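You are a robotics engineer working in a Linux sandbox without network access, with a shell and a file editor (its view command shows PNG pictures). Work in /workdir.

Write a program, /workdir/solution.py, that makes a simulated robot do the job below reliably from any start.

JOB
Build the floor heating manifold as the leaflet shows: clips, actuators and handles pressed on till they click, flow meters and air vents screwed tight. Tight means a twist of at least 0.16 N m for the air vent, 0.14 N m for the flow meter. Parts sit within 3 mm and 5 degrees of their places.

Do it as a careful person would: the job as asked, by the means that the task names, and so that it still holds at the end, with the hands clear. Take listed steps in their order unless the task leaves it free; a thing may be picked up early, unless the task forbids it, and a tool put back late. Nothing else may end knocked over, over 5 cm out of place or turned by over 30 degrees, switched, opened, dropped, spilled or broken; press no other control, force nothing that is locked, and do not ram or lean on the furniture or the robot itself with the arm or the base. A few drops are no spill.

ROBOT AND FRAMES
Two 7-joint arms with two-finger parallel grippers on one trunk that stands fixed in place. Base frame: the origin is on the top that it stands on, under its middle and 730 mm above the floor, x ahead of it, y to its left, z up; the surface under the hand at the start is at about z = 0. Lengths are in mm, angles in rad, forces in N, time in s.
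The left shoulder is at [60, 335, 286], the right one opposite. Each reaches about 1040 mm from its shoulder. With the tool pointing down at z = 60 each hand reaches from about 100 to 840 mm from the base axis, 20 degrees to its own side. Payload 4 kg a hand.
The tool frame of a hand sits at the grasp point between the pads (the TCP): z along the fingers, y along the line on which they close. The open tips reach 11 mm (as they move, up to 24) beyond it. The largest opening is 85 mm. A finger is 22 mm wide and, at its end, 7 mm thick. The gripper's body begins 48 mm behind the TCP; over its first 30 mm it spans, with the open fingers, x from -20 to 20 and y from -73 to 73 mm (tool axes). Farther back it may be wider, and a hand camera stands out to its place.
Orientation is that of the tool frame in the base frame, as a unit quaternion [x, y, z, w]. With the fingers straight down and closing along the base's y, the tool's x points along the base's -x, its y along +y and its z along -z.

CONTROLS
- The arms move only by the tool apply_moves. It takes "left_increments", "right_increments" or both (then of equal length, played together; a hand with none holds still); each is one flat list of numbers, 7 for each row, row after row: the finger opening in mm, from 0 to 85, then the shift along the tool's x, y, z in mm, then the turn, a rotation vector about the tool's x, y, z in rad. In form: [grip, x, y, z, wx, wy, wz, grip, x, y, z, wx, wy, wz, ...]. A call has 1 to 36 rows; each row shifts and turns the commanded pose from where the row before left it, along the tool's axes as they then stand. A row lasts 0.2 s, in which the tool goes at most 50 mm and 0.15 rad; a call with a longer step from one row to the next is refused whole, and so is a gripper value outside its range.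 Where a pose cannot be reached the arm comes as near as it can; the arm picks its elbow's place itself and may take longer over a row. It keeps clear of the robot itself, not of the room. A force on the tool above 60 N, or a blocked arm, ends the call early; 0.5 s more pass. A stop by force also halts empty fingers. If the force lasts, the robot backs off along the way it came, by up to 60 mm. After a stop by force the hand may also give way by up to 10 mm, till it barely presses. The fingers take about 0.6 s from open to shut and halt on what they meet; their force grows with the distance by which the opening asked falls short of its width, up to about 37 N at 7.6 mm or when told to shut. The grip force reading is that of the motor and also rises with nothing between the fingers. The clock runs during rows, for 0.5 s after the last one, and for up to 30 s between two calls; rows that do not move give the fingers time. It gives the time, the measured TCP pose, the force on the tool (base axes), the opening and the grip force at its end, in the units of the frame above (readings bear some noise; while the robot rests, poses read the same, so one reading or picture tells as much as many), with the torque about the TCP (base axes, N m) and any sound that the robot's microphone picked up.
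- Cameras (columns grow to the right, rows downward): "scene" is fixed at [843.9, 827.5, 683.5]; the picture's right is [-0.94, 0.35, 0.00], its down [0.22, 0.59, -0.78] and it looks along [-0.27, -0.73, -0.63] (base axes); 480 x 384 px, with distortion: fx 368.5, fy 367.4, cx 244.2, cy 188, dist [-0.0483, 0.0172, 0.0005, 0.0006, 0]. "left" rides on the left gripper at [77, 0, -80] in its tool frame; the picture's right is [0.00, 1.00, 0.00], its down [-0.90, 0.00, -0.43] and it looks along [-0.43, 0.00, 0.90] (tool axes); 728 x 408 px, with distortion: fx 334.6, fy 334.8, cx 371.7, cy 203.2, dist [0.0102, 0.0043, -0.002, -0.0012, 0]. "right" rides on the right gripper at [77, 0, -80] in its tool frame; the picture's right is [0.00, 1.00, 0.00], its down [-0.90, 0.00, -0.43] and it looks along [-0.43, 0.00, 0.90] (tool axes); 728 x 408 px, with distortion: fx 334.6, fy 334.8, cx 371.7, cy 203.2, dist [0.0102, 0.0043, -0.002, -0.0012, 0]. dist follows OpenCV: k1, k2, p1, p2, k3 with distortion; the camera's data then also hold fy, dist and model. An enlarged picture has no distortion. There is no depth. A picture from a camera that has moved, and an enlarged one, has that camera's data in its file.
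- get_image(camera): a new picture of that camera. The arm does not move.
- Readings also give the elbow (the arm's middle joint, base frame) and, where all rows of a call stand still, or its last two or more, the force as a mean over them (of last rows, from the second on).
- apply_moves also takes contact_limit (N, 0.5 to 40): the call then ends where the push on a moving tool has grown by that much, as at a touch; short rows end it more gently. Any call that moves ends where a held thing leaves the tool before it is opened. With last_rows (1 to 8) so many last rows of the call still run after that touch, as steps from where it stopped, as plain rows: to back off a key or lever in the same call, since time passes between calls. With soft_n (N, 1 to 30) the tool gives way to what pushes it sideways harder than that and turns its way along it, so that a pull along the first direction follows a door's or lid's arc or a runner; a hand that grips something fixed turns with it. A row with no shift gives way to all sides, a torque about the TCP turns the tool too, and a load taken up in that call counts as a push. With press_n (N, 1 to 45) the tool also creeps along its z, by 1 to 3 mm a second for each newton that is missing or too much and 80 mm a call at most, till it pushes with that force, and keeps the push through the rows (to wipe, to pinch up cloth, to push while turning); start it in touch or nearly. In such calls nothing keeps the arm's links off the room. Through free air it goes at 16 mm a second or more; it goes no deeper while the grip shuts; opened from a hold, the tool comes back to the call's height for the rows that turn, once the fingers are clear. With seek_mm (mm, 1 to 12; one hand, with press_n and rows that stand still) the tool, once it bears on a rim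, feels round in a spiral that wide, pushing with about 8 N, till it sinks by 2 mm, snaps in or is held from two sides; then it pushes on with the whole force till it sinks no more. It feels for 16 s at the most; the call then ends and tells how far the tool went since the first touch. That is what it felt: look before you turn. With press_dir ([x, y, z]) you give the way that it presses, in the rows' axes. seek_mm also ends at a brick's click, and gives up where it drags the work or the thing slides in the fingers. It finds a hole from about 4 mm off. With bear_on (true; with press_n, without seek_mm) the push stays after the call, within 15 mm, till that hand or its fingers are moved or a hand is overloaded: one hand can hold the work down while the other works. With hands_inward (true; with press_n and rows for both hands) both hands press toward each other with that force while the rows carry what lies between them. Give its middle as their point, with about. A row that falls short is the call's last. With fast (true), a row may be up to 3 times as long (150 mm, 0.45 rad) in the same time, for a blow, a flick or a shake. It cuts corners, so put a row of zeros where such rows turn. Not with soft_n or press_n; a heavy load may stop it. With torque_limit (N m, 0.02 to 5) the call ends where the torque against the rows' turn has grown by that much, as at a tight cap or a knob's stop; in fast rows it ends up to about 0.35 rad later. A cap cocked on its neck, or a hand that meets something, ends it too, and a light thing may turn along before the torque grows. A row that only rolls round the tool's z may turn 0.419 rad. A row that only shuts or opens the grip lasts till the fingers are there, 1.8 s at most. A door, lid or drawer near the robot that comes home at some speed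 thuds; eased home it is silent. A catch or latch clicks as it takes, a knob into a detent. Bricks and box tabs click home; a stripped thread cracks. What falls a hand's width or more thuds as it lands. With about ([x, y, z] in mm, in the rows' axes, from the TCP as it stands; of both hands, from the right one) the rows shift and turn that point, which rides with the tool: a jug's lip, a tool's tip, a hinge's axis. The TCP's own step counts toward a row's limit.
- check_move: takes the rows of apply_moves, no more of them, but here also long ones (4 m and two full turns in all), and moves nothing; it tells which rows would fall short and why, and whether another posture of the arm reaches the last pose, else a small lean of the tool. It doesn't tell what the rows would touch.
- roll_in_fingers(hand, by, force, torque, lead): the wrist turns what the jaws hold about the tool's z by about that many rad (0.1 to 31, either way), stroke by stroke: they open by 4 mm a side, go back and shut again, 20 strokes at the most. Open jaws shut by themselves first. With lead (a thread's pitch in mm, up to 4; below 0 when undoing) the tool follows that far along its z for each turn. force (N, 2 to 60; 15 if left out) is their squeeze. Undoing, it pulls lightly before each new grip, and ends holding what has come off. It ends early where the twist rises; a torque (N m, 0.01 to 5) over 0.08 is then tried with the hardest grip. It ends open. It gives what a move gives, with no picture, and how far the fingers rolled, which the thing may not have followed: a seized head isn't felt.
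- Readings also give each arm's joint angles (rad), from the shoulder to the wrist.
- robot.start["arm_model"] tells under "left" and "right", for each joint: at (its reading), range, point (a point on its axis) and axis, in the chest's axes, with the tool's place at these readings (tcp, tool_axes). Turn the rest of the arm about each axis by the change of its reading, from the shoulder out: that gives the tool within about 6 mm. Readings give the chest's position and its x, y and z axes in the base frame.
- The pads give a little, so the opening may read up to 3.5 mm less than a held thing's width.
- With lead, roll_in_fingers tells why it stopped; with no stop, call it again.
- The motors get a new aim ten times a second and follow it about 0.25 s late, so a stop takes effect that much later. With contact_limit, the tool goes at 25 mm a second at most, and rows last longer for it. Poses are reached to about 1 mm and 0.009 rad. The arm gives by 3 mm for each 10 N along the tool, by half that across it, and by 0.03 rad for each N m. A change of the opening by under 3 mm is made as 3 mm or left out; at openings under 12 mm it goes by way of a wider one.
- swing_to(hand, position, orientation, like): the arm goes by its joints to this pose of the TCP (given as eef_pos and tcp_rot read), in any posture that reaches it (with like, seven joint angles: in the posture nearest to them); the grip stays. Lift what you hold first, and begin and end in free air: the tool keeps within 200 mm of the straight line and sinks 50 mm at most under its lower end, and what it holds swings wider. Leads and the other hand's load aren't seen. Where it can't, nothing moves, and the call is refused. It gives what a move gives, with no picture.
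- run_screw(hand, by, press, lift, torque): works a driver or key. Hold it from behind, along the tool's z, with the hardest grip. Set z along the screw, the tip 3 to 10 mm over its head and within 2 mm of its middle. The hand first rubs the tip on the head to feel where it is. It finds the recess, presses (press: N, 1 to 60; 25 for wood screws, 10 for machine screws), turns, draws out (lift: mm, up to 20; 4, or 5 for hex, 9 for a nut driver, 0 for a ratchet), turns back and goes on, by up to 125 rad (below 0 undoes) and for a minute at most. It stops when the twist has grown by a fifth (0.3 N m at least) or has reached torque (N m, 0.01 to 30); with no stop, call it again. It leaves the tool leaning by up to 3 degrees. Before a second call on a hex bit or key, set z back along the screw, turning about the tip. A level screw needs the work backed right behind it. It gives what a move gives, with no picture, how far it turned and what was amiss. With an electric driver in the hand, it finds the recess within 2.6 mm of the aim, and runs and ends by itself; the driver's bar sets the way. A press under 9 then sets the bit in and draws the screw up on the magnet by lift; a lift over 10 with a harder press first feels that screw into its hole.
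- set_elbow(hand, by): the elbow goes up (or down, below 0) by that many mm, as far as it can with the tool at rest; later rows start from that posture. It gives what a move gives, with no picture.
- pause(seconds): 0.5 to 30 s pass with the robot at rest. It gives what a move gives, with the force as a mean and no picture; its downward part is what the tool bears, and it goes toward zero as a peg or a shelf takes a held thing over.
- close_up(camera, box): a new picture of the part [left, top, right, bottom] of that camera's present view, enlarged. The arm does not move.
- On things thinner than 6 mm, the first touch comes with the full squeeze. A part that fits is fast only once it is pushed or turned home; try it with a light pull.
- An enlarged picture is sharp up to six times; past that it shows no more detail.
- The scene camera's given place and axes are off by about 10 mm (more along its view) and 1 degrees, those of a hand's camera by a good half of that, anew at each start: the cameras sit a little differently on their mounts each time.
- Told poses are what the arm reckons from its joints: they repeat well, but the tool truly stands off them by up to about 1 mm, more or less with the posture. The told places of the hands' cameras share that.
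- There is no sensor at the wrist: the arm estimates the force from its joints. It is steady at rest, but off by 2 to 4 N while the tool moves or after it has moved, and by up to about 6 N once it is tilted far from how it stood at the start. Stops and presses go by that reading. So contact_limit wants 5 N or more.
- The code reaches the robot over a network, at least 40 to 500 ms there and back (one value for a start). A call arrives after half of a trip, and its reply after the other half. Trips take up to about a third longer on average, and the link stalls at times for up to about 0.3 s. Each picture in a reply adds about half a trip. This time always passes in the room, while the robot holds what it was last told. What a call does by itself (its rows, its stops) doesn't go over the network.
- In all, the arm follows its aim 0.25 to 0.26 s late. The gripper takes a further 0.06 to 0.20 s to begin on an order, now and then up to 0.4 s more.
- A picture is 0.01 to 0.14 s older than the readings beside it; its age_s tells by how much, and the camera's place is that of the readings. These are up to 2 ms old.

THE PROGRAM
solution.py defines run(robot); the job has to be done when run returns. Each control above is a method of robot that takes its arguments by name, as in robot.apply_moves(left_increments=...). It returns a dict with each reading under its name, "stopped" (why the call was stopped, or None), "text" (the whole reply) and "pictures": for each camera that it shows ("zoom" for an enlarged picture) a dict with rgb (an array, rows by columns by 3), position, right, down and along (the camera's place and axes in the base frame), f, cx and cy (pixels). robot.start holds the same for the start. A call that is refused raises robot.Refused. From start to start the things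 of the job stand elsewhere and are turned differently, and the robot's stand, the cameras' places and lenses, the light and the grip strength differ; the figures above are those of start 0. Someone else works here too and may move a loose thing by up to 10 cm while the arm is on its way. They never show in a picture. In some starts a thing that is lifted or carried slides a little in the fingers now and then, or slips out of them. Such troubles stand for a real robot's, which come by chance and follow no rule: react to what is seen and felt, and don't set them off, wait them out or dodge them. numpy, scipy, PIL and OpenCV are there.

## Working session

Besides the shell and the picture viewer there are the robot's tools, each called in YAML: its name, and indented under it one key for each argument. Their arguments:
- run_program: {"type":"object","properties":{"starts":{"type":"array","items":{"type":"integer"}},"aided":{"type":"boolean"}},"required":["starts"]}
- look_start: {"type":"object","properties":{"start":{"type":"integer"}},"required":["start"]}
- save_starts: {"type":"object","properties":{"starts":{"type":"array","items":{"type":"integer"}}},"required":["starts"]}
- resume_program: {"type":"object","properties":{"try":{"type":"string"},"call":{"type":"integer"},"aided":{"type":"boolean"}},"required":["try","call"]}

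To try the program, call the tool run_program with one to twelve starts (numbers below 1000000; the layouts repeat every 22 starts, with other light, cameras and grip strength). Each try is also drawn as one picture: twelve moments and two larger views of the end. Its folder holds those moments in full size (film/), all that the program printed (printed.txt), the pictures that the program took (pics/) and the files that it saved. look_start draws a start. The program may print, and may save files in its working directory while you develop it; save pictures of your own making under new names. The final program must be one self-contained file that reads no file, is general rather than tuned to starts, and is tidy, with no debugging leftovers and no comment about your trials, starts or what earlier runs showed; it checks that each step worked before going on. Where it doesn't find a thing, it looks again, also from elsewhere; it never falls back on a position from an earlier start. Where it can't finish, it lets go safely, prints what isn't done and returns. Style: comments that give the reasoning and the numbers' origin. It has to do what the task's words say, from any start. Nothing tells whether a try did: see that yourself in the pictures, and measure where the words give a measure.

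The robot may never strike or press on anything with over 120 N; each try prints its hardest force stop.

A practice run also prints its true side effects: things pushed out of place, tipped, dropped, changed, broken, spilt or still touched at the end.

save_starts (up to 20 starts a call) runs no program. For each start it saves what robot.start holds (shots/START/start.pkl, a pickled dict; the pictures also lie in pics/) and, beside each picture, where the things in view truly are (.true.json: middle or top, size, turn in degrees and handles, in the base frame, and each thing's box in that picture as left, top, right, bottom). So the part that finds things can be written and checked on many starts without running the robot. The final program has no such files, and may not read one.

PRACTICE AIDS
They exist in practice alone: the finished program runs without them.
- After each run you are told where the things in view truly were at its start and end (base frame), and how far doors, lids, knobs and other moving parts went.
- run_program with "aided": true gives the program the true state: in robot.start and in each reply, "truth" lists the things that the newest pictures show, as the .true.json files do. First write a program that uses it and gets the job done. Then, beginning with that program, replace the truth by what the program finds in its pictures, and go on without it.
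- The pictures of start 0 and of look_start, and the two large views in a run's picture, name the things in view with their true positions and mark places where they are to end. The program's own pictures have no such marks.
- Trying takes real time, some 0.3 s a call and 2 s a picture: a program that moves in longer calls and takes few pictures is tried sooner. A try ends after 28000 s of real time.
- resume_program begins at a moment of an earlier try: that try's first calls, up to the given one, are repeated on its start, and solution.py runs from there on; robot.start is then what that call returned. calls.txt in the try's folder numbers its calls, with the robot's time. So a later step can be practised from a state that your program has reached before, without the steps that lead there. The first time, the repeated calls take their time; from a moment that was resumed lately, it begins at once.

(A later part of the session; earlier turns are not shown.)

```bash
cd /workdir; sed -n 300,600p dev/60_job.py
```

```text
        part = refit(Thing(seat.kind, self.home(seat)), np.outer((0, 5, 10, 16), Z), views, self.bench.fixed)
        part.checked = bool(part.quality > FAIR + 0.05)
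        return part

    # ----- Getting a part ready -----

    def fetch(self, seat):
        """Gets a part for a seat into a hand, upright and held from above; gives that arm."""
        bench, kind = self.bench, seat.kind
        for _ in range(20):
            for _ in range(2):
                if not self.candidates(kind):
                    self.search(kind)
            things = self.candidates(kind) or [t for t in bench.loose if t.kind is kind]
            if not things:
                raise Hopeless(f'no {kind.name} is to be found')
            thing = min(things, key=lambda t: self.effort(t, seat)) if len(things) > 1 else things[0]
            if not thing.checked:
                self.inspect(thing.middle, [thing])
                continue
            picks = self.top_picks(Planner(bench, self.arms, thing), seat)
            if picks:
                _, arm, grasp = picks[0]
                self.grip(arm, thing, grasp)
                return arm
            self.shift_part(thing, self.home(seat)[:3, 3])
        raise Hopeless(f'no {kind.name} could be stood up')

    def shift_part(self, thing, toward):
        """Does the next thing toward having a part upright on a free place.

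        That is to turn it, or else to move it to where there is more room, or else to take away a
        neighbour that is in the way, or else to get either out with a rough grasp.
        """
        near = sorted(self.bench.loose, key=lambda t: np.linalg.norm(t.middle - thing.middle))[:4]
        near = [t for t in near if np.linalg.norm(t.middle - thing.middle) < 110]
        plans = [(Planner.next_move, thing, 0), (Planner.plain_move, thing, 60)]
        plans += [(plan, part, 120) for part in near[1:] for plan in (Planner.next_move, Planner.plain_move)]
        for plan, part, distance in plans + [(Planner.rough_move, part, 0) for part in near]:
            if move := plan(Planner(self.bench, self.arms, part, (thing.middle, distance)), toward if part is thing else part.middle):
                if not part.checked:
                    return self.inspect(part.middle, [part])
                _, arm, grasp, T = move
                self.grip(arm, part, grasp)
                return self.put_aside(arm) if T is None else self.put_down(arm, T)
        thing.checked = False
        raise Stuck(f'there is no way to take the {thing.kind.name}')

    def clear_site(self):
        """Takes away the parts that the bars' ends would lie on or cover."""
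        bench = self.bench
        self.inspect(apply(bench.frame, (SPINDLE_X, 0, 30)))
        for _ in range(20):
            sites = [((-242, 180), (y - 38, y + 38)) for y in BAR_Y.values()]
            things = [t for t in bench.loose if t.quality > FAIR and any(bench.within(apply(t.T, t.kind.shape.corners), site).any() for site in sites)]
            if not things:
                return
            if things[0].checked:
                self.shift_part(things[0], things[0].middle)
            else:
                self.inspect(things[0].middle, things[:1])

    def top_picks(self, planner, seat):
        def also(arm, grasp):
            T = planner.thing.T @ grasp.tool
            turning = np.abs(arm.posture(T)[0] - arm.joints).sum()
            return self.tool_at_seat(arm, T, seat)[0] + 0.05 * turning + 0.6 * (arm not in self.busy)

        up = planner.thing.T[2, :3]
        return planner.picks(top_grasps(seat.kind, up), also) if up[2] > np.cos(np.arccos(seat.kind.ready[0, 2]) + 0.45) else []

    def tool_at_seat(self, arm, taken, seat):
        """The cost and the pose of holding a part at its seat, closing across the bar; a dial keeps its turn."""
        weight = 10 if seat.kind in THERMOMETERS.values() else 0.1
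        poses = [self.home(seat) @ shift(z=seat.kind.hold[0]) @ turn(Z, a) @ DOWN for a in (0, np.pi)]
        return min(((arm.cost(raised(T, 60), T) + weight * angle_between(T[:3, 0], taken[:3, 0]), T) for T in poses), key=lambda o: o[0])

    def effort(self, thing, seat):
        """About how hard a part is to get at.  A doubtful one comes last, and one that fell into the manifold first."""
        planner = Planner(self.bench, self.arms, thing)
        plan = (0,) if self.top_picks(planner, seat) else planner.move(seat.kind.ready, self.home(seat)[:3, 3]) or (20 + thing.tilt,)
        return plan[0] + 100 * max(SURE - thing.quality, 0) - 3 * thing.checked - 25 * self.has_fallen_in(thing)

    # ----- Fitting -----

    def carrier(self, seat):
        """What a part goes on, and where on that.  A clip goes by its saddle, as a bar may lie a mm or two along."""
        if seat.kind is CLIP:
            return self.bench.plate, shift(seat.x, BAR_Y[seat.bar], BAR_IN_SADDLES + seat.height - PLATE_TOP)
        return self.bench.bars[seat.bar], shift(seat.x, 0, seat.height)

    def home(self, seat):
        carrier, place = self.carrier(seat)
        return carrier.T @ place

    def take_bar(self, colour, home):
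        """Grips a bar; gives the arm, and the pose in which that can lay it in its saddles."""
        bench = self.bench
        bar = bench.bars[colour]
        if not bar.checked:  # it was dropped or laid badly, and may lie any way near where it was last
            y = bench.local(bar.middle)[1]
            self.use(self.busy[0]).fingers(85)
            views = self.views_round(self.busy[0], -28, y, 360, (0, 1, 2, 3))
            refine(bar, views, spreads=(8, 5, 3, 2, 1.2, 0.8, 0.5))
            found = find_bar(colour, views, bench, (-40, y - 80, 28, -2, -0.12, -0.25), (40, y + 80, 85, 2, 0.12, 0.25))
            bar = bench.bars[colour] = max(bar, found, key=lambda t: t.quality)
        options = []
        for grasp in itertools.islice(Planner(bench, self.arms, bar).free(bar_grasps(bar)), 12):
            line = grasp.tool[:3, 1]
            squared = TUBE @ tip_onto(line, line * (np.abs(line) > 0.75)) @ inv(TUBE) @ grasp.tool
            goal = home @ TUBE @ tip_onto(grasp.up, Z) @ inv(TUBE)
            options += [(grasp.cost + arm.cost(bar.T @ grasp.tool, raised(goal @ squared, 40), goal @ squared) - (arm in self.busy),
                         arm, grasp, squared, goal) for arm in self.arms]
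        cost, arm, grasp, squared, goal = min(options, key=lambda option: option[0], default=[UNREACHABLE] * 5)
        if cost > UNREACHABLE - 2:
            raise Stuck(f'there is no way to take the {bar.kind.name}')
        self.grip(arm, bar, grasp)
        arm.load.T = arm.load.T @ grasp.tool @ inv(squared)
        return arm, goal

    def lay_bar(self, colour):
        """Lifts a bar into its saddles.  It weighs 8 N, so it goes slowly and just clear of what lies below."""
        bench, home = self.bench, self.bench.frame @ shift(0, BAR_Y[colour], BAR_IN_SADDLES)
        arm, goal = self.take_bar(colour, home)
        bar = bench.bars[colour]
        relief, points = Relief(bench, bench.besides(bar)), arm.points
        way = inv(arm.aim) @ goal @ inv(arm.load.T)
        poses = [arm.aim @ nudge(x) for x in np.linspace(np.zeros(6), [*way[:3, 3], *rotvec(way)], 34)]
        poses = [raised(T, max(relief.rise(T, points) + 14, 0)) for T in poses]
        arm.slide(poses[0], 5)
        arm.trace(poses[1:], contact_limit=15)
        self.check_load(arm)
        T = goal @ inv(arm.load.T)
        arm.slide(raised(T, max(arm.tool[2, 3] - T[2, 3], 24)), 5)  # its underside clears the saddles' cheeks from 18 mm on
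        arm.slide(raised(T, -5), 2.5, contact_limit=8)
        arm.slide(raised(arm.aim, -1))
        self.let_go(arm, 100, -arm.aim[:3, 2])
        bar.T = goal
        refine(bar, [arm.look()], doubt=LEVEL, spreads=(5, 3, 2, 1.2, 0.8, 0.5))
        if bar.quality < GOOD or not is_same(bar.kind, bar.T, home, 1.8, 0.02):
            raise Stuck(f'the {bar.kind.name} lies off its place')

    def seat_in(self, view, seat, part):
        """A seat's pose as one picture shows it, which takes out the arm's error in that posture."""
        carrier, place = self.carrier(seat)
        others = [t for t in (*self.bench.bars.values(), *self.bench.fitted, part) if t is not carrier]
        trials = [Thing(carrier.kind, carrier.T @ shift(x)) for x in (0, -2, 2)]
        shares = [fit(trial, [view], (2, 1.5, 1, 0.7, 0.5, 0.5), np.array([1.5, 1.5, 0.2, 0.001, 0.001, 0.002]), others) for trial in trials]
        return trials[np.argmax(np.add(shares, (0.05, 0, 0)))].T @ place

    def mount(self, arm, seat):
        """Puts the part in a hand on its seat and makes it fast."""
        bench, kind, load, home = self.bench, seat.kind, arm.load, self.home(seat)
        load.T = load.T @ arm.grasp.tool @ inv(top_grasps(kind)[0].tool)  # the same pose, but for the part's symmetry
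        arm.grasp = top_grasps(kind)[0]
        T, relief = self.tool_at_seat(arm, arm.aim, seat)[1], self.relief()
        spin = inv(home) @ T @ inv(arm.grasp.tool)
        height = self.hover(arm, relief, T, 30)
        self.check_load(arm, hangs=True)
        T = self.seat_in(arm.look(home[:3, 3], 150), seat, Thing(kind, arm.tool @ load.T)) @ spin @ inv(load.T)
        if not arm.slide(raised(T, 22), 5, contact_limit=8):  # no stud or pocket stands over 17 mm high
            raise Stuck(f'something is in the way of the {kind.name}')
        arm.clicked = False
        arm.slide(raised(T, -2), 1.6, contact_limit=5)
        if kind in TIGHT:
            self.screw(arm, T, TIGHT[kind])
        elif kind in THERMOMETERS.values():
            arm.stay(2, press_n=5)  # it is a loose fit
            self.seek(arm, T, 5)
        else:
            self.press(arm, T)
        self.let_go(arm, height + 5)
        self.confirm(arm, seat)
        bench.fitted.append(Thing(kind, home))

    def confirm(self, arm, seat):
        """Looks whether a part has stayed on its seat; in doubt, from three more sides."""
        home = self.home(seat)
        view = arm.look(home[:3, 3], 150)
        home = self.seat_in(view, seat, Thing(seat.kind, home))
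        part = Thing(seat.kind, home)
        refine(part, [view], self.bench.fixed, doubt=np.array([0.5, 0.5, 3, 0.03, 0.03, 0.1]))
        if part.quality < FAIR or not is_same(seat.kind, part.T, home, 2.5, 0.07):
            part = self.on_seat(seat, self.views_of(home[:3, 3]))
            if part.quality < GOOD or not is_same(seat.kind, part.T, home, 3, 0.09):
                self.bench.loose += [part] * part.checked
                raise Stuck(f'the {seat.kind.name} does not sit on its seat')

    def seek(self, arm, T, gap):
        """If a part stops more than gap mm above its place: presses lightly, and then feels round for the seat."""
        def is_high(more=0):
            return arm.tool[2, 3] > T[2, 3] + gap + more

        if is_high():
            arm.stay(2, press_n=6)
            if is_high():
                arm.stay(3, press_n=9, seek_mm=3)  # a wider circle would lever the bar out of its clips
            missed = is_high(0.9) or np.linalg.norm((arm.tool - T)[:2, 3]) > 3.5  # or it has sunk beside the seat
            arm.stay(2, press_n=2)
            if missed:
                raise Stuck(f'the {arm.load.kind.name} does not find its seat')

    def press(self, arm, T):
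        """Presses a part on, harder and harder, till it clicks."""
        self.seek(arm, T, 3.5)
        for force in (25, 36, 45):
            if not arm.clicked:
                arm.stay(5, press_n=force)
        if not arm.clicked:  # the force reads up to 4 N high; 3 mm more of the arm's give make 10 N
            arm.play([(0, 0, 1, 0, 0, 0)] * 3 + [np.zeros(6)] * 2)
        arm.stay(5, press_n=2)
        if not arm.clicked:
            raise Stuck(f'the {arm.load.kind.name} does not click')

    def screw(self, arm, T, torque):
        """Turns a part till the twist rises to torque.  Its thread has three turns of 1.5 mm: 18.8 rad."""
        self.seek(arm, T, 6)
        if arm.tool[2, 3] < T[2, 3] + 2.5:  # the thread should bear it 4.5 mm up
            raise Stuck(f'the {arm.load.kind.name} has sunk beside its thread')
        total = 0
        for _ in range(4):
            angle, tight = arm.roll(31, torque=torque, lead=1.5)
            total += angle
            if tight and total > 16:
                return
            if total > 30:
                break
        for _ in range(2):  # it has jammed or never caught, so it comes off again
            arm.roll(-12, lead=-1.5)
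        raise Stuck(f'the {arm.load.kind.name} does not go tight')

    def press_again(self, seat):
        """Presses on a fitted clip with the shut fingers."""
        arm, (_, T) = min(((arm, self.tool_at_seat(arm, arm.aim, seat)) for arm in self.arms), key=lambda o: o[1][0] - (o[0] in self.busy))
        T = raised(T, tip_of(0))
        self.use(arm).fingers(0)
        height = self.hover(arm, self.relief(), T, 20)
        arm.slide(raised(T, -2), 2.5, contact_limit=5)
        arm.stay(5, press_n=42)
        arm.slide(raised(arm.aim, height + 12), 6)

    def persist(self, what, step):
        """Does a step, with new attempts after mishaps."""
        for attempt in range(ATTEMPTS):
            try:
                if attempt:
                    self.recover()
                step()
                print(f'{what}: done')
                return
            except (Stuck, self.robot.Refused) as why:
                print(f'{what}: {why}')
        raise Hopeless(f'{what}: gave up')

    def work(self):
        if not self.bench:
            self.persist('survey', self.survey)
        if len(self.bars_to_do) == 2:
            self.persist('clearing', self.clear_site)
        for colour in list(self.bars_to_do):
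            self.persist(BARS[colour].name, lambda: self.lay_bar(colour))
            self.bars_to_do.remove(colour)
        self.bench.reserved = (-280, 220), (LANE, 130)
        for seat in list(self.to_do):
            self.persist(seat, lambda: self.mount(self.fetch(seat), seat))
            self.to_do.remove(seat)
            if any(arm.popped for arm in self.arms):  # a clip was heard to let go
                for clip in (s for s in SEATS if s.kind is CLIP and s not in self.to_do):
                    self.persist(clip, lambda: self.press_again(clip))
                for arm in self.arms:
                    arm.popped = False

    def leave(self):
        """Puts down what a hand may still hold, and takes both hands away."""
        with contextlib.suppress(Stuck, self.robot.Refused):
            if any(arm.load for arm in self.arms):
                self.recover()
        for arm in self.arms:
            with contextlib.suppress(Stuck):
                if arm.load:  # no free place was found, so it is set on whatever lies below
                    arm.slide(raised(arm.aim, MAT_TOP - arm.aim[2, 3]), 4, contact_limit=6)
                    self.let_go(arm, 60)
                self.park(arm)


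def run(robot):
    job = Job(robot)
    try:
        job.work()
    except Hopeless as why:
        print(why)
    job.leave()
    undone = [BARS[colour].name for colour in job.bars_to_do] + [str(seat) for seat in job.to_do]
    print('Not done: ' + '; '.join(undone) if undone else 'The manifold is built.')
```

```bash
cd /workdir; cat dev/35_find.py dev/40_room.py
```

```text
# ---------------------------------------------------------------------------------------------
# The bench: what stands where.
# ---------------------------------------------------------------------------------------------

class Bench:
    """The kit's frame, and what is known to stand and lie on the table."""

    TABLE = (-760, 480), (-276, 262)  # the part of the table top that is searched

    def __init__(self, plate):
        self.frame = shift(*plate.T[:2, 3]) @ turn(Z, yaw_of(plate.T))
        self.plate, self.woodwork = plate, Thing(WOODWORK, self.frame)
        self.furniture = [plate, self.woodwork, Thing(TRUNK, np.eye(4))]
        self.bars, self.fitted, self.loose = {}, [], []
        self.reserved = (-280, 220), (-280, 130)  # nothing is put down there: the manifold's place and the bars' way to it

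    @property
    def fixed(self):
        return self.furniture + list(self.bars.values()) + self.fitted

    def besides(self, *things):
        return [t for t in self.fixed + self.loose if t not in things]

    def local(self, points):
        return apply(inv(self.frame), points)

    def within(self, points, area, margin=0.0):
        local = self.local(points)
        return np.all([(local[..., i] > lo + margin) & (local[..., i] < hi - margin) for i, (lo, hi) in enumerate(area)], axis=0)

    def ground(self, points, margin=0.0):
        return MAT_TOP * self.within(points, MAT, margin) + (PLATE_TOP - MAT_TOP) * self.within(points, PLATE_AREA, margin)

    def peril(self, points):
        """About how likely a part that falls at each point is to end out of reach: on the floor, or in the manifold.

        It rolls some 60 mm on the mat and three times as far on the bare table.
        """
        local, (low, high) = self.local(points)[..., :2], np.transpose(MAT) + (np.transpose(self.TABLE) - np.transpose(MAT)) / 3
        return np.exp(-np.minimum(local - low, high - local).min(-1).clip(0) / 60) + 0.5 * self.within(points, MANIFOLD)

    def tracks(self, start, end):
        """Ways to carry a part along: directly or by the lane, and first out from among its neighbours to any side."""
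        (x0, y0, z), (x1, y1, _) = self.local([start, end])
        ways = [[], [(x1, LANE)], [(x0, y1)], [(x1, y0)], [(x0, LANE)]] + [[(x, LANE), (x1, LANE)] for x in (x0, -270, 215)]
        exits = [[]] + [[(x0 + 50 * np.cos(a), y0 + 50 * np.sin(a))] for a in np.arange(8) * np.pi / 4]
        return [apply(self.frame, polyline([(x, y, z) for x, y in [(x0, y0), *out, *way, (x1, y1)]])) for out in exits for way in ways]

    def over_bar(self, points):
        found = np.zeros(points.shape[:-1], bool)
        for bar in self.bars.values():
            x, y, _ = np.moveaxis(apply(inv(bar.T), points), -1, 0)
            found |= (x > -217) & (x < 160) & (np.abs(y) < 18)
        return found

    def way_out(self, thing):
        """The shift that takes a part out from under a bar; none, for most."""
        for bar in self.bars.values():
            x, y, z = apply(inv(bar.T) @ thing.T, thing.kind.shape.skin).T
            under = (x > -217) & (x < 160) & (np.abs(y) < 17) & (z < -26)
            if under.any() and thing.kind in LOOSE:
                side = np.sign(y.mean())
                return shift(*(17 - side * y[under]).max() * side * bar.T[:3, 1])
        return np.eye(4)


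def is_same(kind, A, B, mm, rad):
    """Whether two poses of a part differ by less than that, its symmetry aside."""
    return (np.linalg.norm(apply(A, kind.shape.middle) - apply(B, kind.shape.middle)) < mm
            and A[:3, 2] @ B[:3, 2] > np.cos(rad) and (kind.fold == ROUND or abs(A[:3, 0] @ B[:3, 0]) > np.cos(rad)))


def overlap(a, b):
    """The share of a's surface that lies in b: well inside it, or also on its surface if b may be the same part."""
    if np.linalg.norm(a.middle - b.middle) > a.kind.shape.radius + b.kind.shape.radius:
        return 0.0
    return np.mean(b.kind.shape.gap(apply(inv(b.T) @ a.T, a.kind.shape.skin[::7])) < (0.5 if b.kind in LOOSE else -1.8))


def guesses(kind, seed, views, bench, rng, count=3):
    """A few unlike poses near a point in which the part's outline matches the views."""
    shape = kind.shape
    corners = shape.corners[::1 + len(shape.corners) // 60] - shape.middle
    lift = max(seed[2] - MAT_TOP - 25, 0)  # on a bar, it may hang down its sides or lie on its ports

    def heights(turns, middles):
        points = corners @ turns.transpose(0, 2, 1) + middles[:, None]
        return (points[..., 2] - bench.ground(points, 2)).min(1)

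    def cost(turns, middles, size):
        poses = np.tile(np.eye(4), (len(turns), 1, 1))
        poses[:, :3, :3], poses[:, :3, 3] = turns, middles - turns @ shape.middle
        colour, edge = mismatch(kind, poses, views, 5 + 7 * size)
        height = heights(turns, middles)
        return poses, colour + (1 - size / 2) * edge + 0.03 * np.maximum(-2 - height, 0) + 0.004 * np.maximum(height - 3 - 1.5 * lift, 0)

    # Most parts lie on a side, so most trial poses do; the others lean any way.  The best of them
    # each breed ever closer variants and keep their own best, which keeps them unlike.
    sides = Rotation.from_rotvec(np.outer(rng.uniform(0, 7, 1600), Z)) * Rotation.create_group('O')[rng.integers(24, size=1600)]
    turns = np.concatenate([sides.as_matrix(), Rotation.random(800, random_state=rng).as_matrix()])
    middles = seed + rng.normal(0, 10, (len(turns), 3))
    middles[:, 2] += lift * rng.uniform(0.7, 1.5, len(turns)) - heights(turns, middles)
    poses, costs = cost(turns, middles, 1.2)
    for size, lines in ((1, 60), (0.8, 50), (0.6, 40), (0.5, 30), (0.4, 24), (0.3, 20), (0.2, 16)):
        if costs.min() > 0.95 and size < 0.5:
            return []
        best = np.argsort(costs)[:lines]
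        steps = rng.normal(0, size, (lines, 16, 6)) * [4, 4, 1.5, 0.15, 0.15, 0.25] * rng.uniform(0.3, 1.5, (lines, 16, 1))
        steps[:, 0] = 0
        turns = Rotation.from_rotvec(steps[..., 3:].reshape(-1, 3)).as_matrix() @ np.repeat(turns[best], 16, axis=0)
        middles = (middles[best, None] + steps[..., :3]).reshape(-1, 3)
        poses, costs = cost(turns, middles, size)
        best = 16 * np.arange(lines) + costs.reshape(lines, 16).argmin(1)
        turns, middles, poses, costs = turns[best], middles[best], poses[best], costs[best]
    chosen = []
    for i in np.argsort(costs):
        if costs[i] < costs.min() + 0.2 and not any(is_same(kind, poses[i], T, 6, 0.35) for T in chosen):
            chosen.append(poses[i])
    return [Thing(kind, T) for T in chosen[:count]]


def refine(thing, views, others=(), **options):
    """Fits a thing's outline, and notes how well edges and colours then agree with it."""
    others = [o for o in others if np.linalg.norm(o.middle - thing.middle) < o.kind.shape.radius + 70]
    share = fit(thing, views, others=others, **options)
    colour, edge = mismatch(thing.kind, thing.T[None], views, 6)[:, 0]
    thing.quality = (share + 1 - edge) / 2 - colour / 2
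    return thing.quality


def refit(thing, shifts, views, others=(), toll=0.0, **options):
    """The best fit of a thing from several shifted starts, as a fit finds only edges a few mm off.

    Each of the first 5 mm that it ends off the given pose takes a toll from its worth.
    """
    return max((Thing(thing.kind, shift(*offset) @ thing.T) for offset in shifts),
               key=lambda t: refine(t, views, others, **options) - toll * min(np.linalg.norm(t.middle - thing.middle), 5))


GOOD, FAIR, SURE = 0.35, 0.45, 0.55  # a part in plain view gets about 0.7, and what only looks like one under 0.45


def seeds(colour, views, bench, centre, radius):
    """Points near a centre where the views agree on a small patch of a colour, the clearest first."""
    steps, k = np.arange(-radius, radius + 1, 4.0), COLOURS.index(colour)
    grid = np.stack([*np.meshgrid(steps, steps), np.zeros((len(steps),) * 2)], axis=2) + [centre[0], centre[1], 0]
    grid[..., 2] = np.where(bench.over_bar(grid), BAR_IN_SADDLES, bench.ground(grid)) + (25 if colour == 'white' else 12)
    votes, count = np.zeros((2, len(steps), len(steps)), np.float32)
    for view in views:
        pixels = view.project(grid)
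        shown = sample((view.misses[k] >= 0).astype(np.uint8), pixels) * view.sees(grid)
        votes += shown * (sample(view.colours[k], pixels) / 255)
        count += shown
    votes = (votes / np.maximum(count, min(2, len(views)))) ** 2
    votes = cv2.GaussianBlur(votes, (0, 0), 1.5) - cv2.GaussianBlur(votes, (0, 0), 9)
    votes *= bench.within(grid, bench.TABLE, 3) & (np.linalg.norm(grid[..., :2] - centre[:2], axis=2) < radius)
    peaks = (votes == cv2.dilate(votes, np.ones((7, 7)))) & (votes > (0.3 if colour == 'white' else 0.1))
    return grid[peaks][np.argsort(-votes[peaks])]


def find_parts(views, bench, centre, radius, known, kinds=LOOSE, rivals=()):
    """The loose parts within a radius, other than the known things; of rivals for a place, the best."""
    rng, trials, sure = np.random.default_rng(0), list(rivals), list(known)
    for colour in ('red', 'brass', 'blue', 'white', 'dark'):
        for seed in seeds(colour, views, bench, centre, radius):
            near = sorted((v for v in views if v.sees(seed[None])[0]), key=lambda v: np.linalg.norm(v.pose[:3, 3] - seed) / v.f)[:4]
            for kind in kinds:
                if colour in (kind.colour, kind.shape.colours[1]) and all(t.kind.shape.gap(apply(inv(t.T), [seed]))[0] > 4 for t in sure):
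                    things = guesses(kind, seed, near, bench, rng)
                    things.sort(key=lambda t: -refine(t, near, sure))
                    trials += things
                    sure += [t for t in things[:1] if t.quality > SURE]
    found = []
    for thing in sorted(trials, key=lambda t: -t.quality):
        corners = apply(thing.T, thing.kind.shape.corners)
        sunk = (corners[:, 2] < bench.ground(corners, 6) - 7).any()
        if thing.quality > GOOD and not sunk and all(overlap(thing, t) < 0.08 for t in known + found):
            found.append(thing)
    return found


def find_leaflet(views, bench):
    """The leaflet, by its lower edge and its sides; it stands somewhere behind the plate."""
    top = LEAFLET.shape.corners[2] * [0, 1, 1]
    lines = [(np.linspace((-210, 0, 6), (210, 0, 6), 30), X)] + [(np.linspace((x, 0, 6), top * 0.7 + x * X, 14), unit(top)) for x in (-210, 210)]

    def score(x):
        poses, total = bench.frame @ level_poses(x * [1, 1, 0], x[:, 2]), 0
        for points, tangent in lines:
            seen, count = 0, 4
            for view in views:
                C = inv(view.pose) @ poses
                strength, shown, _ = edge_strength(view, points @ C[:, :3, :3].transpose(0, 2, 1) + C[:, None, :3, 3], C[:, None, :3, :3] @ tangent)
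                seen, count = seen + (strength * shown).sum(1), count + shown.sum(1)
            total = total + seen / count
        return total / 3

    rng = np.random.default_rng(0)
    x = rng.uniform((-200, 115, -0.35), (200, 260, 0.35), (12000, 3))
    for size in (8, 5, 3, 2):
        best = x[np.argsort(-score(x))[:100]]
        x = np.vstack([best, np.repeat(best, 15, axis=0) + rng.normal(0, size, (1500, 3)) * [1.5, 1, 0.005]])
    x = x[score(x).argmax()]
    return Thing(LEAFLET, bench.frame @ shift(x[0], x[1]) @ turn(Z, x[2]))


def find_bar(colour, views, bench, low, high):
    """A bar whose tube lies within bounds on its place and on its roll, pitch and yaw in the kit's frame."""
    kind, rng = BARS[colour], np.random.default_rng(0)

    def poses(x):
        T = level_poses(x[:, :3], x[:, 5])
        T[:, :3, :3] = Rotation.from_euler('xyz', x[:, 3:]).as_matrix()
        return bench.frame @ T @ inv(TUBE)

    def cost(x, size):
        return mismatch(kind, poses(x), views, 5 + 7 * size).sum(0)

    x = rng.uniform(low, high, (6000, 6))
    costs = cost(x, 1.2)
    for size, lines in ((1, 100), (0.8, 80), (0.6, 60), (0.5, 50), (0.4, 40), (0.3, 30), (0.2, 20), (0.15, 20)):
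        steps = rng.normal(0, size, (lines, 24, 6)) * [8, 4, 5, 0.2, 0.025, 0.025] * rng.uniform(0.3, 1.5, (lines, 24, 1))
        steps[:, 0] = 0
        x = np.clip(x[np.argsort(costs)[:lines], None] + steps, low, high)
        costs = cost(x.reshape(-1, 6), size).reshape(lines, 24)
        x, costs = x[np.arange(lines), costs.argmin(1)], costs.min(1)
    bars = [Thing(kind, T) for T in poses(x[np.argsort(costs)[:5]])]
    return max(bars, key=lambda bar: refine(bar, views, doubt=np.where(np.equal(low, high), LEVEL, ANY_POSE)))


def settle(thing, bench):
    """Takes out what a fit leaves loose: a part that nearly rests on level ground does, and a round one has any spin."""
    kind = thing.kind
    ups = np.vstack([Z, -Z, *kind.sides, *kind.ready])
    if kind.fold == ROUND:
        thing.T = thing.T @ turn(Z, np.arctan2(thing.T[2, 1], thing.T[2, 0]))
    up = ups[(ups @ thing.T[2, :3]).argmax()]
    middle = shift(*thing.middle)
    T = middle @ tip_onto(thing.T[:3, :3] @ up, Z) @ inv(middle) @ thing.T
    corners = apply(T, kind.shape.corners)
    gap = corners[:, 2].min() - bench.ground(thing.middle)
    if up @ thing.T[2, :3] > np.cos(0.08) and (abs(gap) < 2 or kind in THERMOMETERS.values()):
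        thing.T = raised(T, -gap * (abs(gap) < 2))
# ---------------------------------------------------------------------------------------------
# Room for the hand.  Everything is come at from above, so a map of heights tells what is free.
# ---------------------------------------------------------------------------------------------

HEADROOM = 2.0  # over a thing; heights are known to about 1 mm, and the arm keeps to them as well


def box_points(lo, hi, spacing):
    """Points all over the faces of a box."""
    grid = np.stack(np.meshgrid(*(np.linspace(a, b, int((b - a) / spacing) + 2) for a, b in zip(lo, hi))), axis=-1).reshape(-1, 3)
    return grid[((grid == lo) | (grid == hi)).any(1)]


@functools.lru_cache(None)
def hand_points(opening):
    """Points all over the gripper; they are sparse on its body, which is taken 4 mm larger for that."""
    fingers = [box_points(lo, hi, 4 if hi[0] - lo[0] < 23 and hi[1] - lo[1] < 14 else 8) for lo, hi in finger_boxes(opening)]
    return np.vstack(fingers + [box_points(lo - 4, hi + 4, 15) for lo, hi in HAND_BOXES]).astype(np.float32)


class Relief:
    """The height of the table and of some things on it, for each square mm of the kit's frame."""

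    CORNER, SIZE = np.array([-900, -480]), np.array([1700, 1000])
    MARGINS = (0, 2, 4, 6, 9, 12)

    def __init__(self, bench, things):
        self.bench, self.to_map = bench, shift(*-self.CORNER) @ inv(bench.frame)
        heights = np.zeros(self.SIZE, np.float32)
        (x0, y0), (x1, y1) = np.transpose(MAT) - self.CORNER
        heights[x0:x1, y0:y1] = MAT_TOP
        heights[:, bench.TABLE[1][1] - self.CORNER[1]:] = 130  # the back of the table isn't surveyed, and clothes lie there
        for thing in things:
            T, shape = self.to_map @ thing.T, thing.kind.shape
            for (_, corners), faces in zip(shape.solids, np.split(shape.faces @ inv(T), shape.first_face[1:])):
                ends = apply(T, corners)[:, :2]
                (x0, y0), (x1, y1) = np.clip([ends.min(0), ends.max(0) + 2], 0, self.SIZE).astype(int)
                room = -(np.stack(np.mgrid[x0:x1, y0:y1], axis=2) @ faces[:, :2].T + faces[:, 3])
                up = faces[:, 2] > 0.05
                top = ((room[..., up] + 0.5) / faces[up, 2]).min(2)
                within = (room - faces[:, 2] * top[..., None] > -0.6).all(2)
                heights[x0:x1, y0:y1] = np.maximum(heights[x0:x1, y0:y1], (top - 0.5) * within)
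        self.maps = []  # the heights with everything widened by each of MARGINS
        for more in np.diff(self.MARGINS, prepend=0):
            heights = cv2.dilate(heights, cv2.getStructuringElement(cv2.MORPH_ELLIPSE, (2 * more + 1,) * 2))
            self.maps.append(heights.astype(np.float16))

    def cells(self, in_map):
        x, y = ((in_map[..., i] + 0.5).clip(0, self.SIZE[i] - 1).astype(np.int32) for i in (0, 1))
        return x * int(self.SIZE[1]) + y

    def room(self, poses, points):
        """For points carried to each of the poses, the widest margin that they keep sideways; -1: none."""
        poses, found = (self.to_map @ np.reshape(poses, (-1, 4, 4))).astype(np.float32), []
        for T in np.array_split(poses, len(poses) // 100 + 1):
            q = points @ T[:, :3, :3].transpose(0, 2, 1) + T[:, None, :3, 3]
            cells, z, free = self.cells(q), q[..., 2] - HEADROOM, np.arange(len(T))
            found.append(np.full(len(T), -1))
            for margin, heights in zip(self.MARGINS, self.maps):
                free = free[(heights.ravel()[cells[free]] <= z[free]).all(1)]
                found[-1][free] = margin
        return np.concatenate(found)

    def rise(self, T, points, margin=12):
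        """How far points carried at a pose must go up to be level with the tops of all that is within a margin."""
        q = apply(self.to_map @ T, points)
        return (self.maps[np.searchsorted(self.MARGINS[:-1], margin)].ravel()[self.cells(q)] - q[:, 2]).max()

    def elbow_room(self, points):
        """For points on the table, the distance to the nearest thing that stands on it or on the mat."""
        return distance_to(self.maps[0] > MAT_TOP + 1).ravel()[self.cells(apply(self.to_map, points))]


class Unseen:
    """Stands in for the relief till the table has been seen: the leaflet, its tallest thing, may be anywhere."""

    @staticmethod
    def rise(T, points):
        q = apply(T, points)
        return (np.where(TRUNK.shape.gap(q) < 15, *(kind.shape.corners[:, 2].max() for kind in (TRUNK, LEAFLET))) - q[:, 2]).max()
```

```bash
cd /workdir; ls runs | tail -30; cat runs/036_start72/printed.txt; cat runs/036_start41/printed.txt; cat dev/t17.py dev/t37.py dev/t38.py dev/v0.py
```

```text
027_start29
028_start6
029_start21
030_start21
031_start30
031_start31
031_start32
031_start33
031_start34
031_start43
031_start46
031_start47
031_start49
032_start0
032_start1
032_start2
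033_start1
033_start2
034_start1
035_start30
036_start35
036_start36
036_start37
036_start38
036_start39
036_start40
036_start41
036_start42
036_start65
036_start72
survey: done
clearing: done
flow bar: done
return bar: done
clip at -110 mm on the flow bar: done
clip at 110 mm on the flow bar: done
clip at -110 mm on the return bar: done
clip at 110 mm on the return bar: done
flow meter at 75 mm on the flow bar: there is no way to take the flow meter
flow meter at 75 mm on the flow bar: done
flow meter at 25 mm on the flow bar: done
flow meter at -25 mm on the flow bar: there is no way to take the flow meter
flow meter at -25 mm on the flow bar: there is no way to take the flow meter
flow meter at -25 mm on the flow bar: there is no way to take the flow meter
flow meter at -25 mm on the flow bar: there is no way to take the flow meter
flow meter at -25 mm on the flow bar: there is no way to take the flow meter
flow meter at -25 mm on the flow bar: there is no way to take the flow meter
flow meter at -25 mm on the flow bar: there is no way to take the flow meter
flow meter at -25 mm on the flow bar: there is no way to take the flow meter
flow meter at -25 mm on the flow bar: there is no way to take the flow meter
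flow meter at -25 mm on the flow bar: there is no way to take the flow meter
flow meter at -25 mm on the flow bar: there is no way to take the flow meter
flow meter at -25 mm on the flow bar: there is no way to take the flow meter
flow meter at -25 mm on the flow bar: gave up
Not done: flow meter at -25 mm on the flow bar; flow meter at -75 mm on the flow bar; air vent at 145 mm on the flow bar; air vent at 145 mm on the return bar; actuator at 75 mm on the return bar; actuator at 25 mm on the return bar; actuator at -25 mm on the return bar; actuator at -75 mm on the return bar; red handle at -193 mm on the flow bar; blue handle at -193 mm on the return bar; red thermometer at -143 mm on the flow bar; blue thermometer at -143 mm on the return bar
survey: done
clearing: done
flow bar: the flow bar has shifted in the fingers
flow bar: the flow bar is not where it was
flow bar: the flow bar is not where it was
flow bar: the flow bar is not where it was
flow bar: the flow bar is not where it was
flow bar: the flow bar is not where it was
flow bar: the flow bar is not where it was
flow bar: the flow bar is not where it was
flow bar: the flow bar is not where it was
flow bar: the flow bar is not where it was
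flow bar: the flow bar is not where it was
flow bar: the flow bar is not where it was
flow bar: gave up
Not done: flow bar; return bar; clip at -110 mm on the flow bar; clip at 110 mm on the flow bar; clip at -110 mm on the return bar; clip at 110 mm on the return bar; flow meter at 75 mm on the flow bar; flow meter at 25 mm on the flow bar; flow meter at -25 mm on the flow bar; flow meter at -75 mm on the flow bar; air vent at 145 mm on the flow bar; air vent at 145 mm on the return bar; actuator at 75 mm on the return bar; actuator at 25 mm on the return bar; actuator at -25 mm on the return bar; actuator at -75 mm on the return bar; red handle at -193 mm on the flow bar; blue handle at -193 mm on the return bar; red thermometer at -143 mm on the flow bar; blue thermometer at -143 mm on the return bar
# kinematic dry run of the whole job on a recorded survey
exec(open('dev/v0.py').read())
START=pickle.load(open(sorted(glob.glob('shots/*/start.pkl'))[0],'rb'))
import os; VERB=os.environ.get('VERB')
class Fake:
    Refused=ValueError
    def __init__(s): s.start=START; s.rows=0; s.loaded=[]; s.swings=[0,0]; s.swivels=0; s.dev=0; s.worst=np.full(3,999.); s.q={h:np.array(START[h+'_joint angles']) for h in ('left','right')}
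    def reply(s,a,T,w=None):
        return {a.side+'_'+k:v for k,v in dict(eef_pos=T[:3,3],tcp_rot=Rotation.from_matrix(T[:3,:3]).as_quat(),contact_force=[0,0,0],ft_torque=[0,0,0],opening=w).items()}|{a.side+'_joint angles':s.q[a.side].copy(),'stopped':None,'heard':'snap','fingers rolled':18}
    def watch(s,a,T):
        q=s.q[a.side]; pl=a.chain(q)[:,:3,3]; L=np.vstack([np.linspace(a.shoulder,pl[3],30),np.linspace(pl[3],pl[4],30)]); l=apply(a.to_leaflet,L)
        d=np.linalg.norm(l-l.clip(*SHEET),axis=1).min(); m=np.linalg.norm(L[:,:2]-MAST,axis=1).min(); sp=np.minimum(q-JOINT_RANGE[:,0],JOINT_RANGE[:,1]-q).min()
        if VERB and (d<56 or m<135 or sp<0.03): print('   near',a.side,'leaflet %.0f mast %.0f spare %.2f'%(d,m,sp),q,T[:3,3])
        s.worst=np.minimum(s.worst,[d,m,sp])
    def apply_moves(s,**k):
        a=s.job.arms['right_increments' in k]; rows=np.reshape(k[a.side+'_increments'],(-1,7)); T=a.tool
        for r in rows:
            assert np.linalg.norm(r[1:4])<50 and np.linalg.norm(r[4:])<0.15, r
            s.q[a.side]=a.course(s.q[a.side],[T@nudge(r[1:]/2),T@nudge(r[1:])])[0]; T=T@nudge(r[1:]); s.rows+=1; s.watch(a,T)
            if a.load: s.loaded.append([*s.job.bench.local(apply(T,a.load.middle)),a.postures(T)[1].min()])
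        return s.reply(a,T,rows[-1,0] or s.width)
    def swing_to(s,hand,position,orientation,like):
        a=s.job.arms[hand=='right']; T=pose(position,Rotation.from_quat(orientation).as_matrix()); q=a.course(np.array(like),[T,T])[0]
        if np.linalg.norm((T-a.tool)[:3,3])<3:
            s.swivels+=1; s.dev=max(s.dev,np.linalg.norm((a.tool_at((q+s.q[hand])/2)-T)[:3,3]))
            if VERB=='2': print('swivel',q,(q-s.q[hand]),(a.tool_at((q+s.q[hand])/2)-T)[:3,3],(a.tool_at(q)-T)[:3,3],(a.tool_at(s.q[hand])-T)[:3,3])
        else: s.swings[bool(a.load)]+=1
        s.q[hand]=q; s.watch(a,T); return s.reply(a,T,a.opening)
    def roll_in_fingers(s,hand,**k):
        a=s.job.arms[hand=='right']; return s.reply(a,a.tool,a.opening)|{'stopped':'torque'}
import types; Arm.look=lambda a,*x: types.SimpleNamespace(pose=a.tool@Camera.TOLD)
def refine(t,*a,**k): t.quality=0.7; return 0.7
Job.screw=lambda *a: None; Job.check_load=lambda *a,**k: None; Job.confirm=lambda *a: None; Job.seat_in=lambda j,v,s,p: j.home(s); Job.update=lambda *a: None
def search(*a): raise Hopeless('missing')
Job.search=search
_grip=Job.grip
def grip(j,a,t,g,*x): j.robot.width=g.width; return _grip(j,a,t,g,*x)
Job.grip=grip
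_low=Arm.low_way; LOW=[]
def low(a,*x):
    r=_low(a,*x); LOW.append(r is not None); return r
Arm.low_way=low
for name in sys.argv[1:]:
    r=Run(name); b=r.bench(0); f=Fake(); j=f.job=Job(f); j.bench=b; t0=time.time(); LOW.clear()
    for t in b.bars.values(): t.checked=True
    for a in j.arms: a.to_leaflet=inv(b.furniture[-1].T@turn(X,SHEET_SLOPE))
    try: j.work()
    except Hopeless as e: print(e,j.to_do[0])
    L=np.array(f.loaded); P=apply(b.frame,L[:,:3])
    print(name,'rows',f.rows,'loaded',len(L),'z pct',np.percentile(L[:,2],[25,50,75,95,100]).round(),'over manifold',b.within(P,MANIFOLD).sum(),'off mat',(~b.within(P,MAT,20)).sum(),'low ok',sum(LOW),len(LOW),'swings',f.swings,'swivels',f.swivels,'dev %.1f'%f.dev,'leaflet/mast/spare',f.worst,'awk %.1f'%L[:,3].max(),'%.0fs'%(time.time()-t0),flush=True)
    np.save('v/path_%s.npy'%name,L)
src=open('dev/t17.py').read(); a,b_=src.split("for name in sys.argv")
exec(a)
def setup(name):
    r=Run(name); b=r.bench(0); f=Fake(); j=f.job=Job(f); j.bench=b
    for a in j.arms: a.to_leaflet=inv(b.furniture[-1].T@turn(X,SHEET_SLOPE))
    return r,b,j
exec(open('dev/t37.py').read())
r,b,j=setup('031_start43')
for t in b.bars.values(): t.checked=True
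ups=[f for f in r.fits if f['what']=='update' and 'centre' in f and max(f['tags'])<=60]
loose=[]
for f in ups[::-1]:
    for t in unpack(f['things']):
        if all(np.linalg.norm(t.middle-o.middle)>15 for o in loose): loose.append(t)
b.loose=loose; print(len(loose))
thing=min(b.loose,key=lambda t:np.linalg.norm(b.local(t.middle)-[183,68,26]))
mv=Planner(b,j.arms,thing).next_move(thing.middle)
cost,arm,grasp,T=mv
print(cost,arm.side,b.local(T[:3,3]))
A=thing.T@grasp.tool
q,c=arm.postures(A); print(np.column_stack([q,c]).round(2)[:8])
arm.joints=q[c.argmin()]
q,c=arm.postures(T); print(np.column_stack([q,c]).round(2))
arm.aim=arm.tool=A; arm.load=Thing(thing.kind,inv(grasp.tool)); arm.grasp=grasp; arm.opening=16; b.loose.remove(thing)
top=raised(T,16); goal,cost=arm.posture(top,T)
legs=arm.low_way(j.relief(),top,goal)
print(len(legs[1]))
for W in legs[1][::8]:
    q,c=arm.postures(W); print(b.local(W[:3,3]).round(), q[4].round(2), c[:8].round(1), q[:8,5].round(1))
pickle.dump((arm.joints,legs),open('v/t38.pkl','wb'))
# offline access to a run's views and fits
import sys,pickle,time,glob,ast; sys.path.insert(0,'.')
for f in sorted(glob.glob('dev/[0-8][0-9]_*.py')): exec(compile(open(f).read(),f,'exec'))
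from tool_mont import mont
np.set_printoptions(precision=2,suppress=True,linewidth=170)
KINDS = {k.name: k for k in [*LOOSE, *BARS.values(), PLATE, WOODWORK, LEAFLET, TRUNK]}
def unpack(ts):
    out = []
    for n, T, q in ts:
        out.append(Thing(KINDS[n], np.array(T))); out[-1].quality = q
    return out
def many(f):
    out=[]
    with open(f,'rb') as h:
        while True:
            try: out.append(pickle.load(h))
            except EOFError: return out
class Run:
    def __init__(s,name):
        s.d='runs/'+name; s.raw={v['tag']:v for v in many(s.d+'/views.pkl')}; s.fits=many(s.d+'/fits.pkl')
        try: s.states=[ast.literal_eval(l.replace('np.float64','').replace('np.int64','')) for l in open(s.d+'/states.txt')]
        except FileNotFoundError: s.states=[]
    def bench(s,tag=0):
        S=([x for x in s.states if x['calls']<=tag] or s.states[:1])[-1]; f=unpack(S['furniture']); b=Bench(f[0]); b.furniture=f; b.woodwork=f[1]
        b.bars={c:unpack(t)[0] for c,t in S['bars'].items()}; b.fitted=unpack(S['fitted']); b.loose=unpack(S['loose']); b.S=S; return b
    def view(s,tag,final=True):
        r=s.raw[tag]; v=View.__new__(View); c=Camera(); c.mount,c.mat=r['mount'],r['mat']
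        if final and s.states: c.mount,c.mat=map(np.array,s.bench(tag).S['cams'][r['side']=='right'])
        v.tool,v.camera,v.opening,v.f,v.centre,v.scale=r['tool'],c,r['opening'],r['f'],r['centre'],r['scale']
        v.rgba=cv2.imdecode(np.frombuffer(r['png'],'u1'),-1); v.tag=tag; return v
    def fit(s,tag):
        f=[f for f in s.fits if tag in f['tags']][-1]; vs=[s.view(t) for t in f['tags']]
        if f['what']=='hand':
            for v in vs: v.tool=np.eye(4)
        return vs,unpack(f['things']),f
def outl(t,view,sp):
    sh=t.kind.shape
    if None in sh.colours and t.kind in (WOODWORK,LEAFLET): sh=Shape([('red',c) for _,c in sh.solids])
    o=outline(sh,inv(view.pose)@t.T,sp)
    return [] if o is None else view.project(apply(t.T,o[0])).clip(-999,2000)
def draw(view,things,sp=3,col=(0,255,0),k=1):
    im=cv2.resize(view.rgba[:,:,2::-1],None,fx=k,fy=k,interpolation=cv2.INTER_CUBIC); im=(255*(im/255.)**0.8).astype('u1')
    for t in things:
        for p in outl(t,view,sp): cv2.circle(im,tuple(np.round(((p+.5)*k-.5)*16).astype(int)),12,col,-1,cv2.LINE_AA,4)
    return im
def crop(view,P,things=(),size=90,out=240):
    c=view.project(np.array(P,float)); h=size/2*view.f/np.linalg.norm(view.pose[:3,3]-P); sc=out/(2*h)
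    M=np.array([[sc,0,out/2-sc*c[0]],[0,sc,out/2-sc*c[1]]])
    im=cv2.warpAffine(np.ascontiguousarray(view.rgba[:,:,2::-1]),M,(out,out),flags=cv2.INTER_CUBIC); im=(255*(im/255.)**0.7).astype('u1')
    for t in things:
        for p in outl(t,view,size/45): cv2.circle(im,tuple(np.round((M@[*p,1])*16).astype(int)),12,(0,255,0),-1,cv2.LINE_AA,4)
    return im
def desc(t,b): return '%s%s t%d q%.2f' % (t.kind.name, b.local(t.middle).round(1), np.degrees(t.tilt), t.quality)
```

```bash
cd /workdir; ls runs/036_start41 runs/036_start41/pics | head -150; cat runs/036_start41/calls.txt | sed -n 60,200p | cut -c1-200
```

```text
runs/036_start41:
calls.txt
film
film.png
pics
printed.txt
solution.py

runs/036_start41/pics:
000_left.json
000_left.png
000_right.json
000_right.png
000_scene.json
000_scene.png
011_left.json
011_left.png
014_left.json
014_left.png
016_left.json
016_left.png
019_left.json
019_left.png
021_left.json
021_left.png
024_left.json
024_left.png
026_left.json
026_left.png
030_left.json
030_left.png
039_right.json
039_right.png
041_right.json
041_right.png
044_right.json
044_right.png
047_right.json
047_right.png
049_right.json
049_right.png
052_right.json
052_right.png
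054_right.json
054_right.png
057_right.json
057_right.png
059_right.json
059_right.png
063_left.json
063_left.png
066_left.json
066_left.png
068_left.json
068_left.png
070_left.json
070_left.png
073_left.json
073_left.png
076_left.json
076_left.png
078_left.json
078_left.png
081_left.json
081_left.png
085_zoom.json
085_zoom.png
089_zoom.json
089_zoom.png
098_zoom.json
098_zoom.png
110_left.json
110_left.png
113_left.json
113_left.png
115_left.json
115_left.png
118_left.json
118_left.png
121_zoom.json
121_zoom.png
126_left.json
126_left.png
128_left.json
128_left.png
130_left.json
130_left.png
132_left.json
132_left.png
136_zoom.json
136_zoom.png
140_left.json
140_left.png
143_left.json
143_left.png
145_left.json
145_left.png
147_left.json
147_left.png
151_zoom.json
151_zoom.png
155_left.json
155_left.png
157_left.json
157_left.png
160_left.json
160_left.png
162_left.json
162_left.png
165_zoom.json
165_zoom.png
170_left.json
170_left.png
172_left.json
172_left.png
174_left.json
174_left.png
177_left.json
177_left.png
180_zoom.json
180_zoom.png
184_left.json
184_left.png
186_left.json
186_left.png
189_left.json
189_left.png
191_left.json
191_left.png
194_zoom.json
194_zoom.png
199_left.json
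199_left.png
201_left.json
201_left.png
203_left.json
203_left.png
205_left.json
205_left.png
209_zoom.json
209_zoom.png
213_left.json
213_left.png
215_left.json
215_left.png
217_left.json
217_left.png
219_left.json
219_left.png
223_zoom.json
60 172.0 s apply_moves
61 172.2 s get_image
62 176.6 s apply_moves
63 176.8 s get_image
64 182.5 s apply_moves
65 186.6 s apply_moves
66 186.8 s close_up
67 190.3 s apply_moves
68 191.8 s apply_moves
69 195.5 s apply_moves
70 195.7 s close_up
71 197.2 s apply_moves
72 199.6 s apply_moves
73 200.7 s apply_moves
74 201.7 s apply_moves
75 203.1 s apply_moves
76 208.9 s apply_moves
77 209.1 s close_up
78 213.0 s apply_moves
79 214.5 s apply_moves
80 217.0 s apply_moves
81 221.8 s apply_moves
82 223.1 s apply_moves
83 224.3 s apply_moves
84 226.2 s apply_moves
85 227.1 s apply_moves
86 228.4 s apply_moves
87 231.8 s apply_moves
88 232.0 s get_image
89 235.5 s apply_moves
90 235.7 s get_image
91 239.8 s apply_moves
92 240.0 s get_image
93 248.0 s apply_moves
94 248.1 s get_image
95 251.8 s apply_moves
96 257.4 s apply_moves
97 257.5 s close_up
98 259.5 s apply_moves
99 260.9 s apply_moves
100 264.6 s apply_moves
101 264.7 s get_image
102 267.7 s apply_moves
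103 267.8 s get_image
104 272.6 s apply_moves
105 272.7 s get_image
106 275.7 s apply_moves
107 275.8 s get_image
108 279.3 s apply_moves
109 285.7 s apply_moves
110 285.8 s close_up
111 287.7 s apply_moves
112 289.1 s apply_moves
113 292.8 s apply_moves
114 292.9 s get_image
115 295.8 s apply_moves
116 295.9 s get_image
117 300.7 s apply_moves
118 300.8 s get_image
119 308.6 s apply_moves
120 308.7 s get_image
121 311.9 s apply_moves
122 317.3 s apply_moves
123 317.4 s close_up
124 319.2 s apply_moves
125 320.6 s apply_moves
126 324.2 s apply_moves
127 324.3 s get_image
128 327.3 s apply_moves
129 327.4 s get_image
130 332.2 s apply_moves
131 332.3 s get_image
132 340.1 s apply_moves
133 340.2 s get_image
134 343.3 s apply_moves
135 348.4 s apply_moves
136 348.6 s close_up
137 350.4 s apply_moves
138 351.7 s apply_moves
139 355.4 s apply_moves
140 355.6 s get_image
141 358.5 s apply_moves
142 358.6 s get_image
143 363.4 s apply_moves
144 363.5 s get_image
145 371.3 s apply_moves
146 371.4 s get_image
147 374.6 s apply_moves
148 379.7 s apply_moves
149 379.9 s close_up
150 381.7 s apply_moves
151 383.1 s apply_moves
152 386.8 s apply_moves
153 386.9 s get_image
154 389.8 s apply_moves
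155 389.9 s get_image
156 394.6 s apply_moves
157 394.8 s get_image
158 402.5 s apply_moves
159 402.6 s get_image
160 405.6 s apply_moves
161 410.8 s apply_moves
162 410.9 s close_up
163 412.6 s apply_moves
164 413.9 s apply_moves
165 417.6 s apply_moves
166 417.7 s get_image
167 420.6 s apply_moves
168 420.7 s get_image
169 425.5 s apply_moves
170 425.6 s get_image
171 433.4 s apply_moves
172 433.5 s get_image
173 436.9 s apply_moves
174 442.1 s apply_moves
175 442.2 s close_up
176 444.1 s apply_moves
177 445.5 s apply_moves
178 449.2 s apply_moves
179 449.3 s get_image
180 452.3 s apply_moves
181 452.4 s get_image
182 457.1 s apply_moves
183 457.3 s get_image
184 465.1 s apply_moves
185 465.2 s get_image
186 468.6 s apply_moves
187 473.8 s apply_moves
188 473.9 s close_up
189 475.9 s apply_moves
190 477.2 s apply_moves
191 480.9 s apply_moves
192 481.0 s get_image
193 484.0 s apply_moves
194 484.1 s get_image
195 488.8 s apply_moves
196 489.0 s get_image
197 496.8 s apply_moves
198 496.9 s get_image
199 500.3 s apply_moves
200 505.4 s apply_moves
```

```bash
cd /workdir; cat tool_mont.py; python3 - <<'E'
import cv2,numpy as np
d='runs/036_start41/pics/'
ims=[cv2.resize(cv2.imread(d+n+'.png'),(728,408)) for n in ['089_zoom','098_zoom','110_left','113_left','115_left','118_left','121_zoom','136_zoom']]
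cv2.imwrite('v/m1.png',np.vstack([np.hstack(ims[i:i+2]) for i in range(0,8,2)]))
E
cat runs/036_start41/pics/121_zoom.json; cat runs/036_start41/pics/110_left.json
```

```text
import sys, cv2, numpy as np
def mont(files, cols, out, scale=1.0, label=True):
    ims=[cv2.imread(f) if isinstance(f,str) else f for f in files]
    ims=[cv2.resize(i,None,fx=scale,fy=scale,interpolation=cv2.INTER_AREA if scale<1 else cv2.INTER_CUBIC) for i in ims]
    h=max(i.shape[0] for i in ims); w=max(i.shape[1] for i in ims)
    rows=(len(ims)+cols-1)//cols
    M=np.zeros((rows*h,cols*w,3),np.uint8)
    for k,i in enumerate(ims):
        r,c=divmod(k,cols); M[r*h:r*h+i.shape[0],c*w:c*w+i.shape[1]]=i
        if label: cv2.putText(M,str(k),(c*w+3,r*h+16),0,0.55,(0,255,255),2)
    cv2.imwrite(out,M)
if __name__=='__main__':
    mont(sys.argv[4:],int(sys.argv[2]),sys.argv[1],float(sys.argv[3]))
{"position": [470.2, -36.0, 192.3], "right": [-0.9244, -0.0045, -0.3814], "down": [-0.1692, 0.9011, 0.3992], "along": [0.3419, 0.4336, -0.8338], "f": 336.9, "cx": 369.9, "cy": 202.7, "age_s": 0.039}{"position": [359.8, 40.3, 340.2], "right": [0.0004, 1.0, -0.002], "down": [0.8997, 0.0004, 0.4366], "along": [0.4366, -0.002, -0.8997], "f": 334.6, "cx": 371.7, "cy": 203.2, "fy": 334.8, "dist": [0.0102, 0.0043, -0.002, -0.0012, 0], "model": "radial", "age_s": 0.04}
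```

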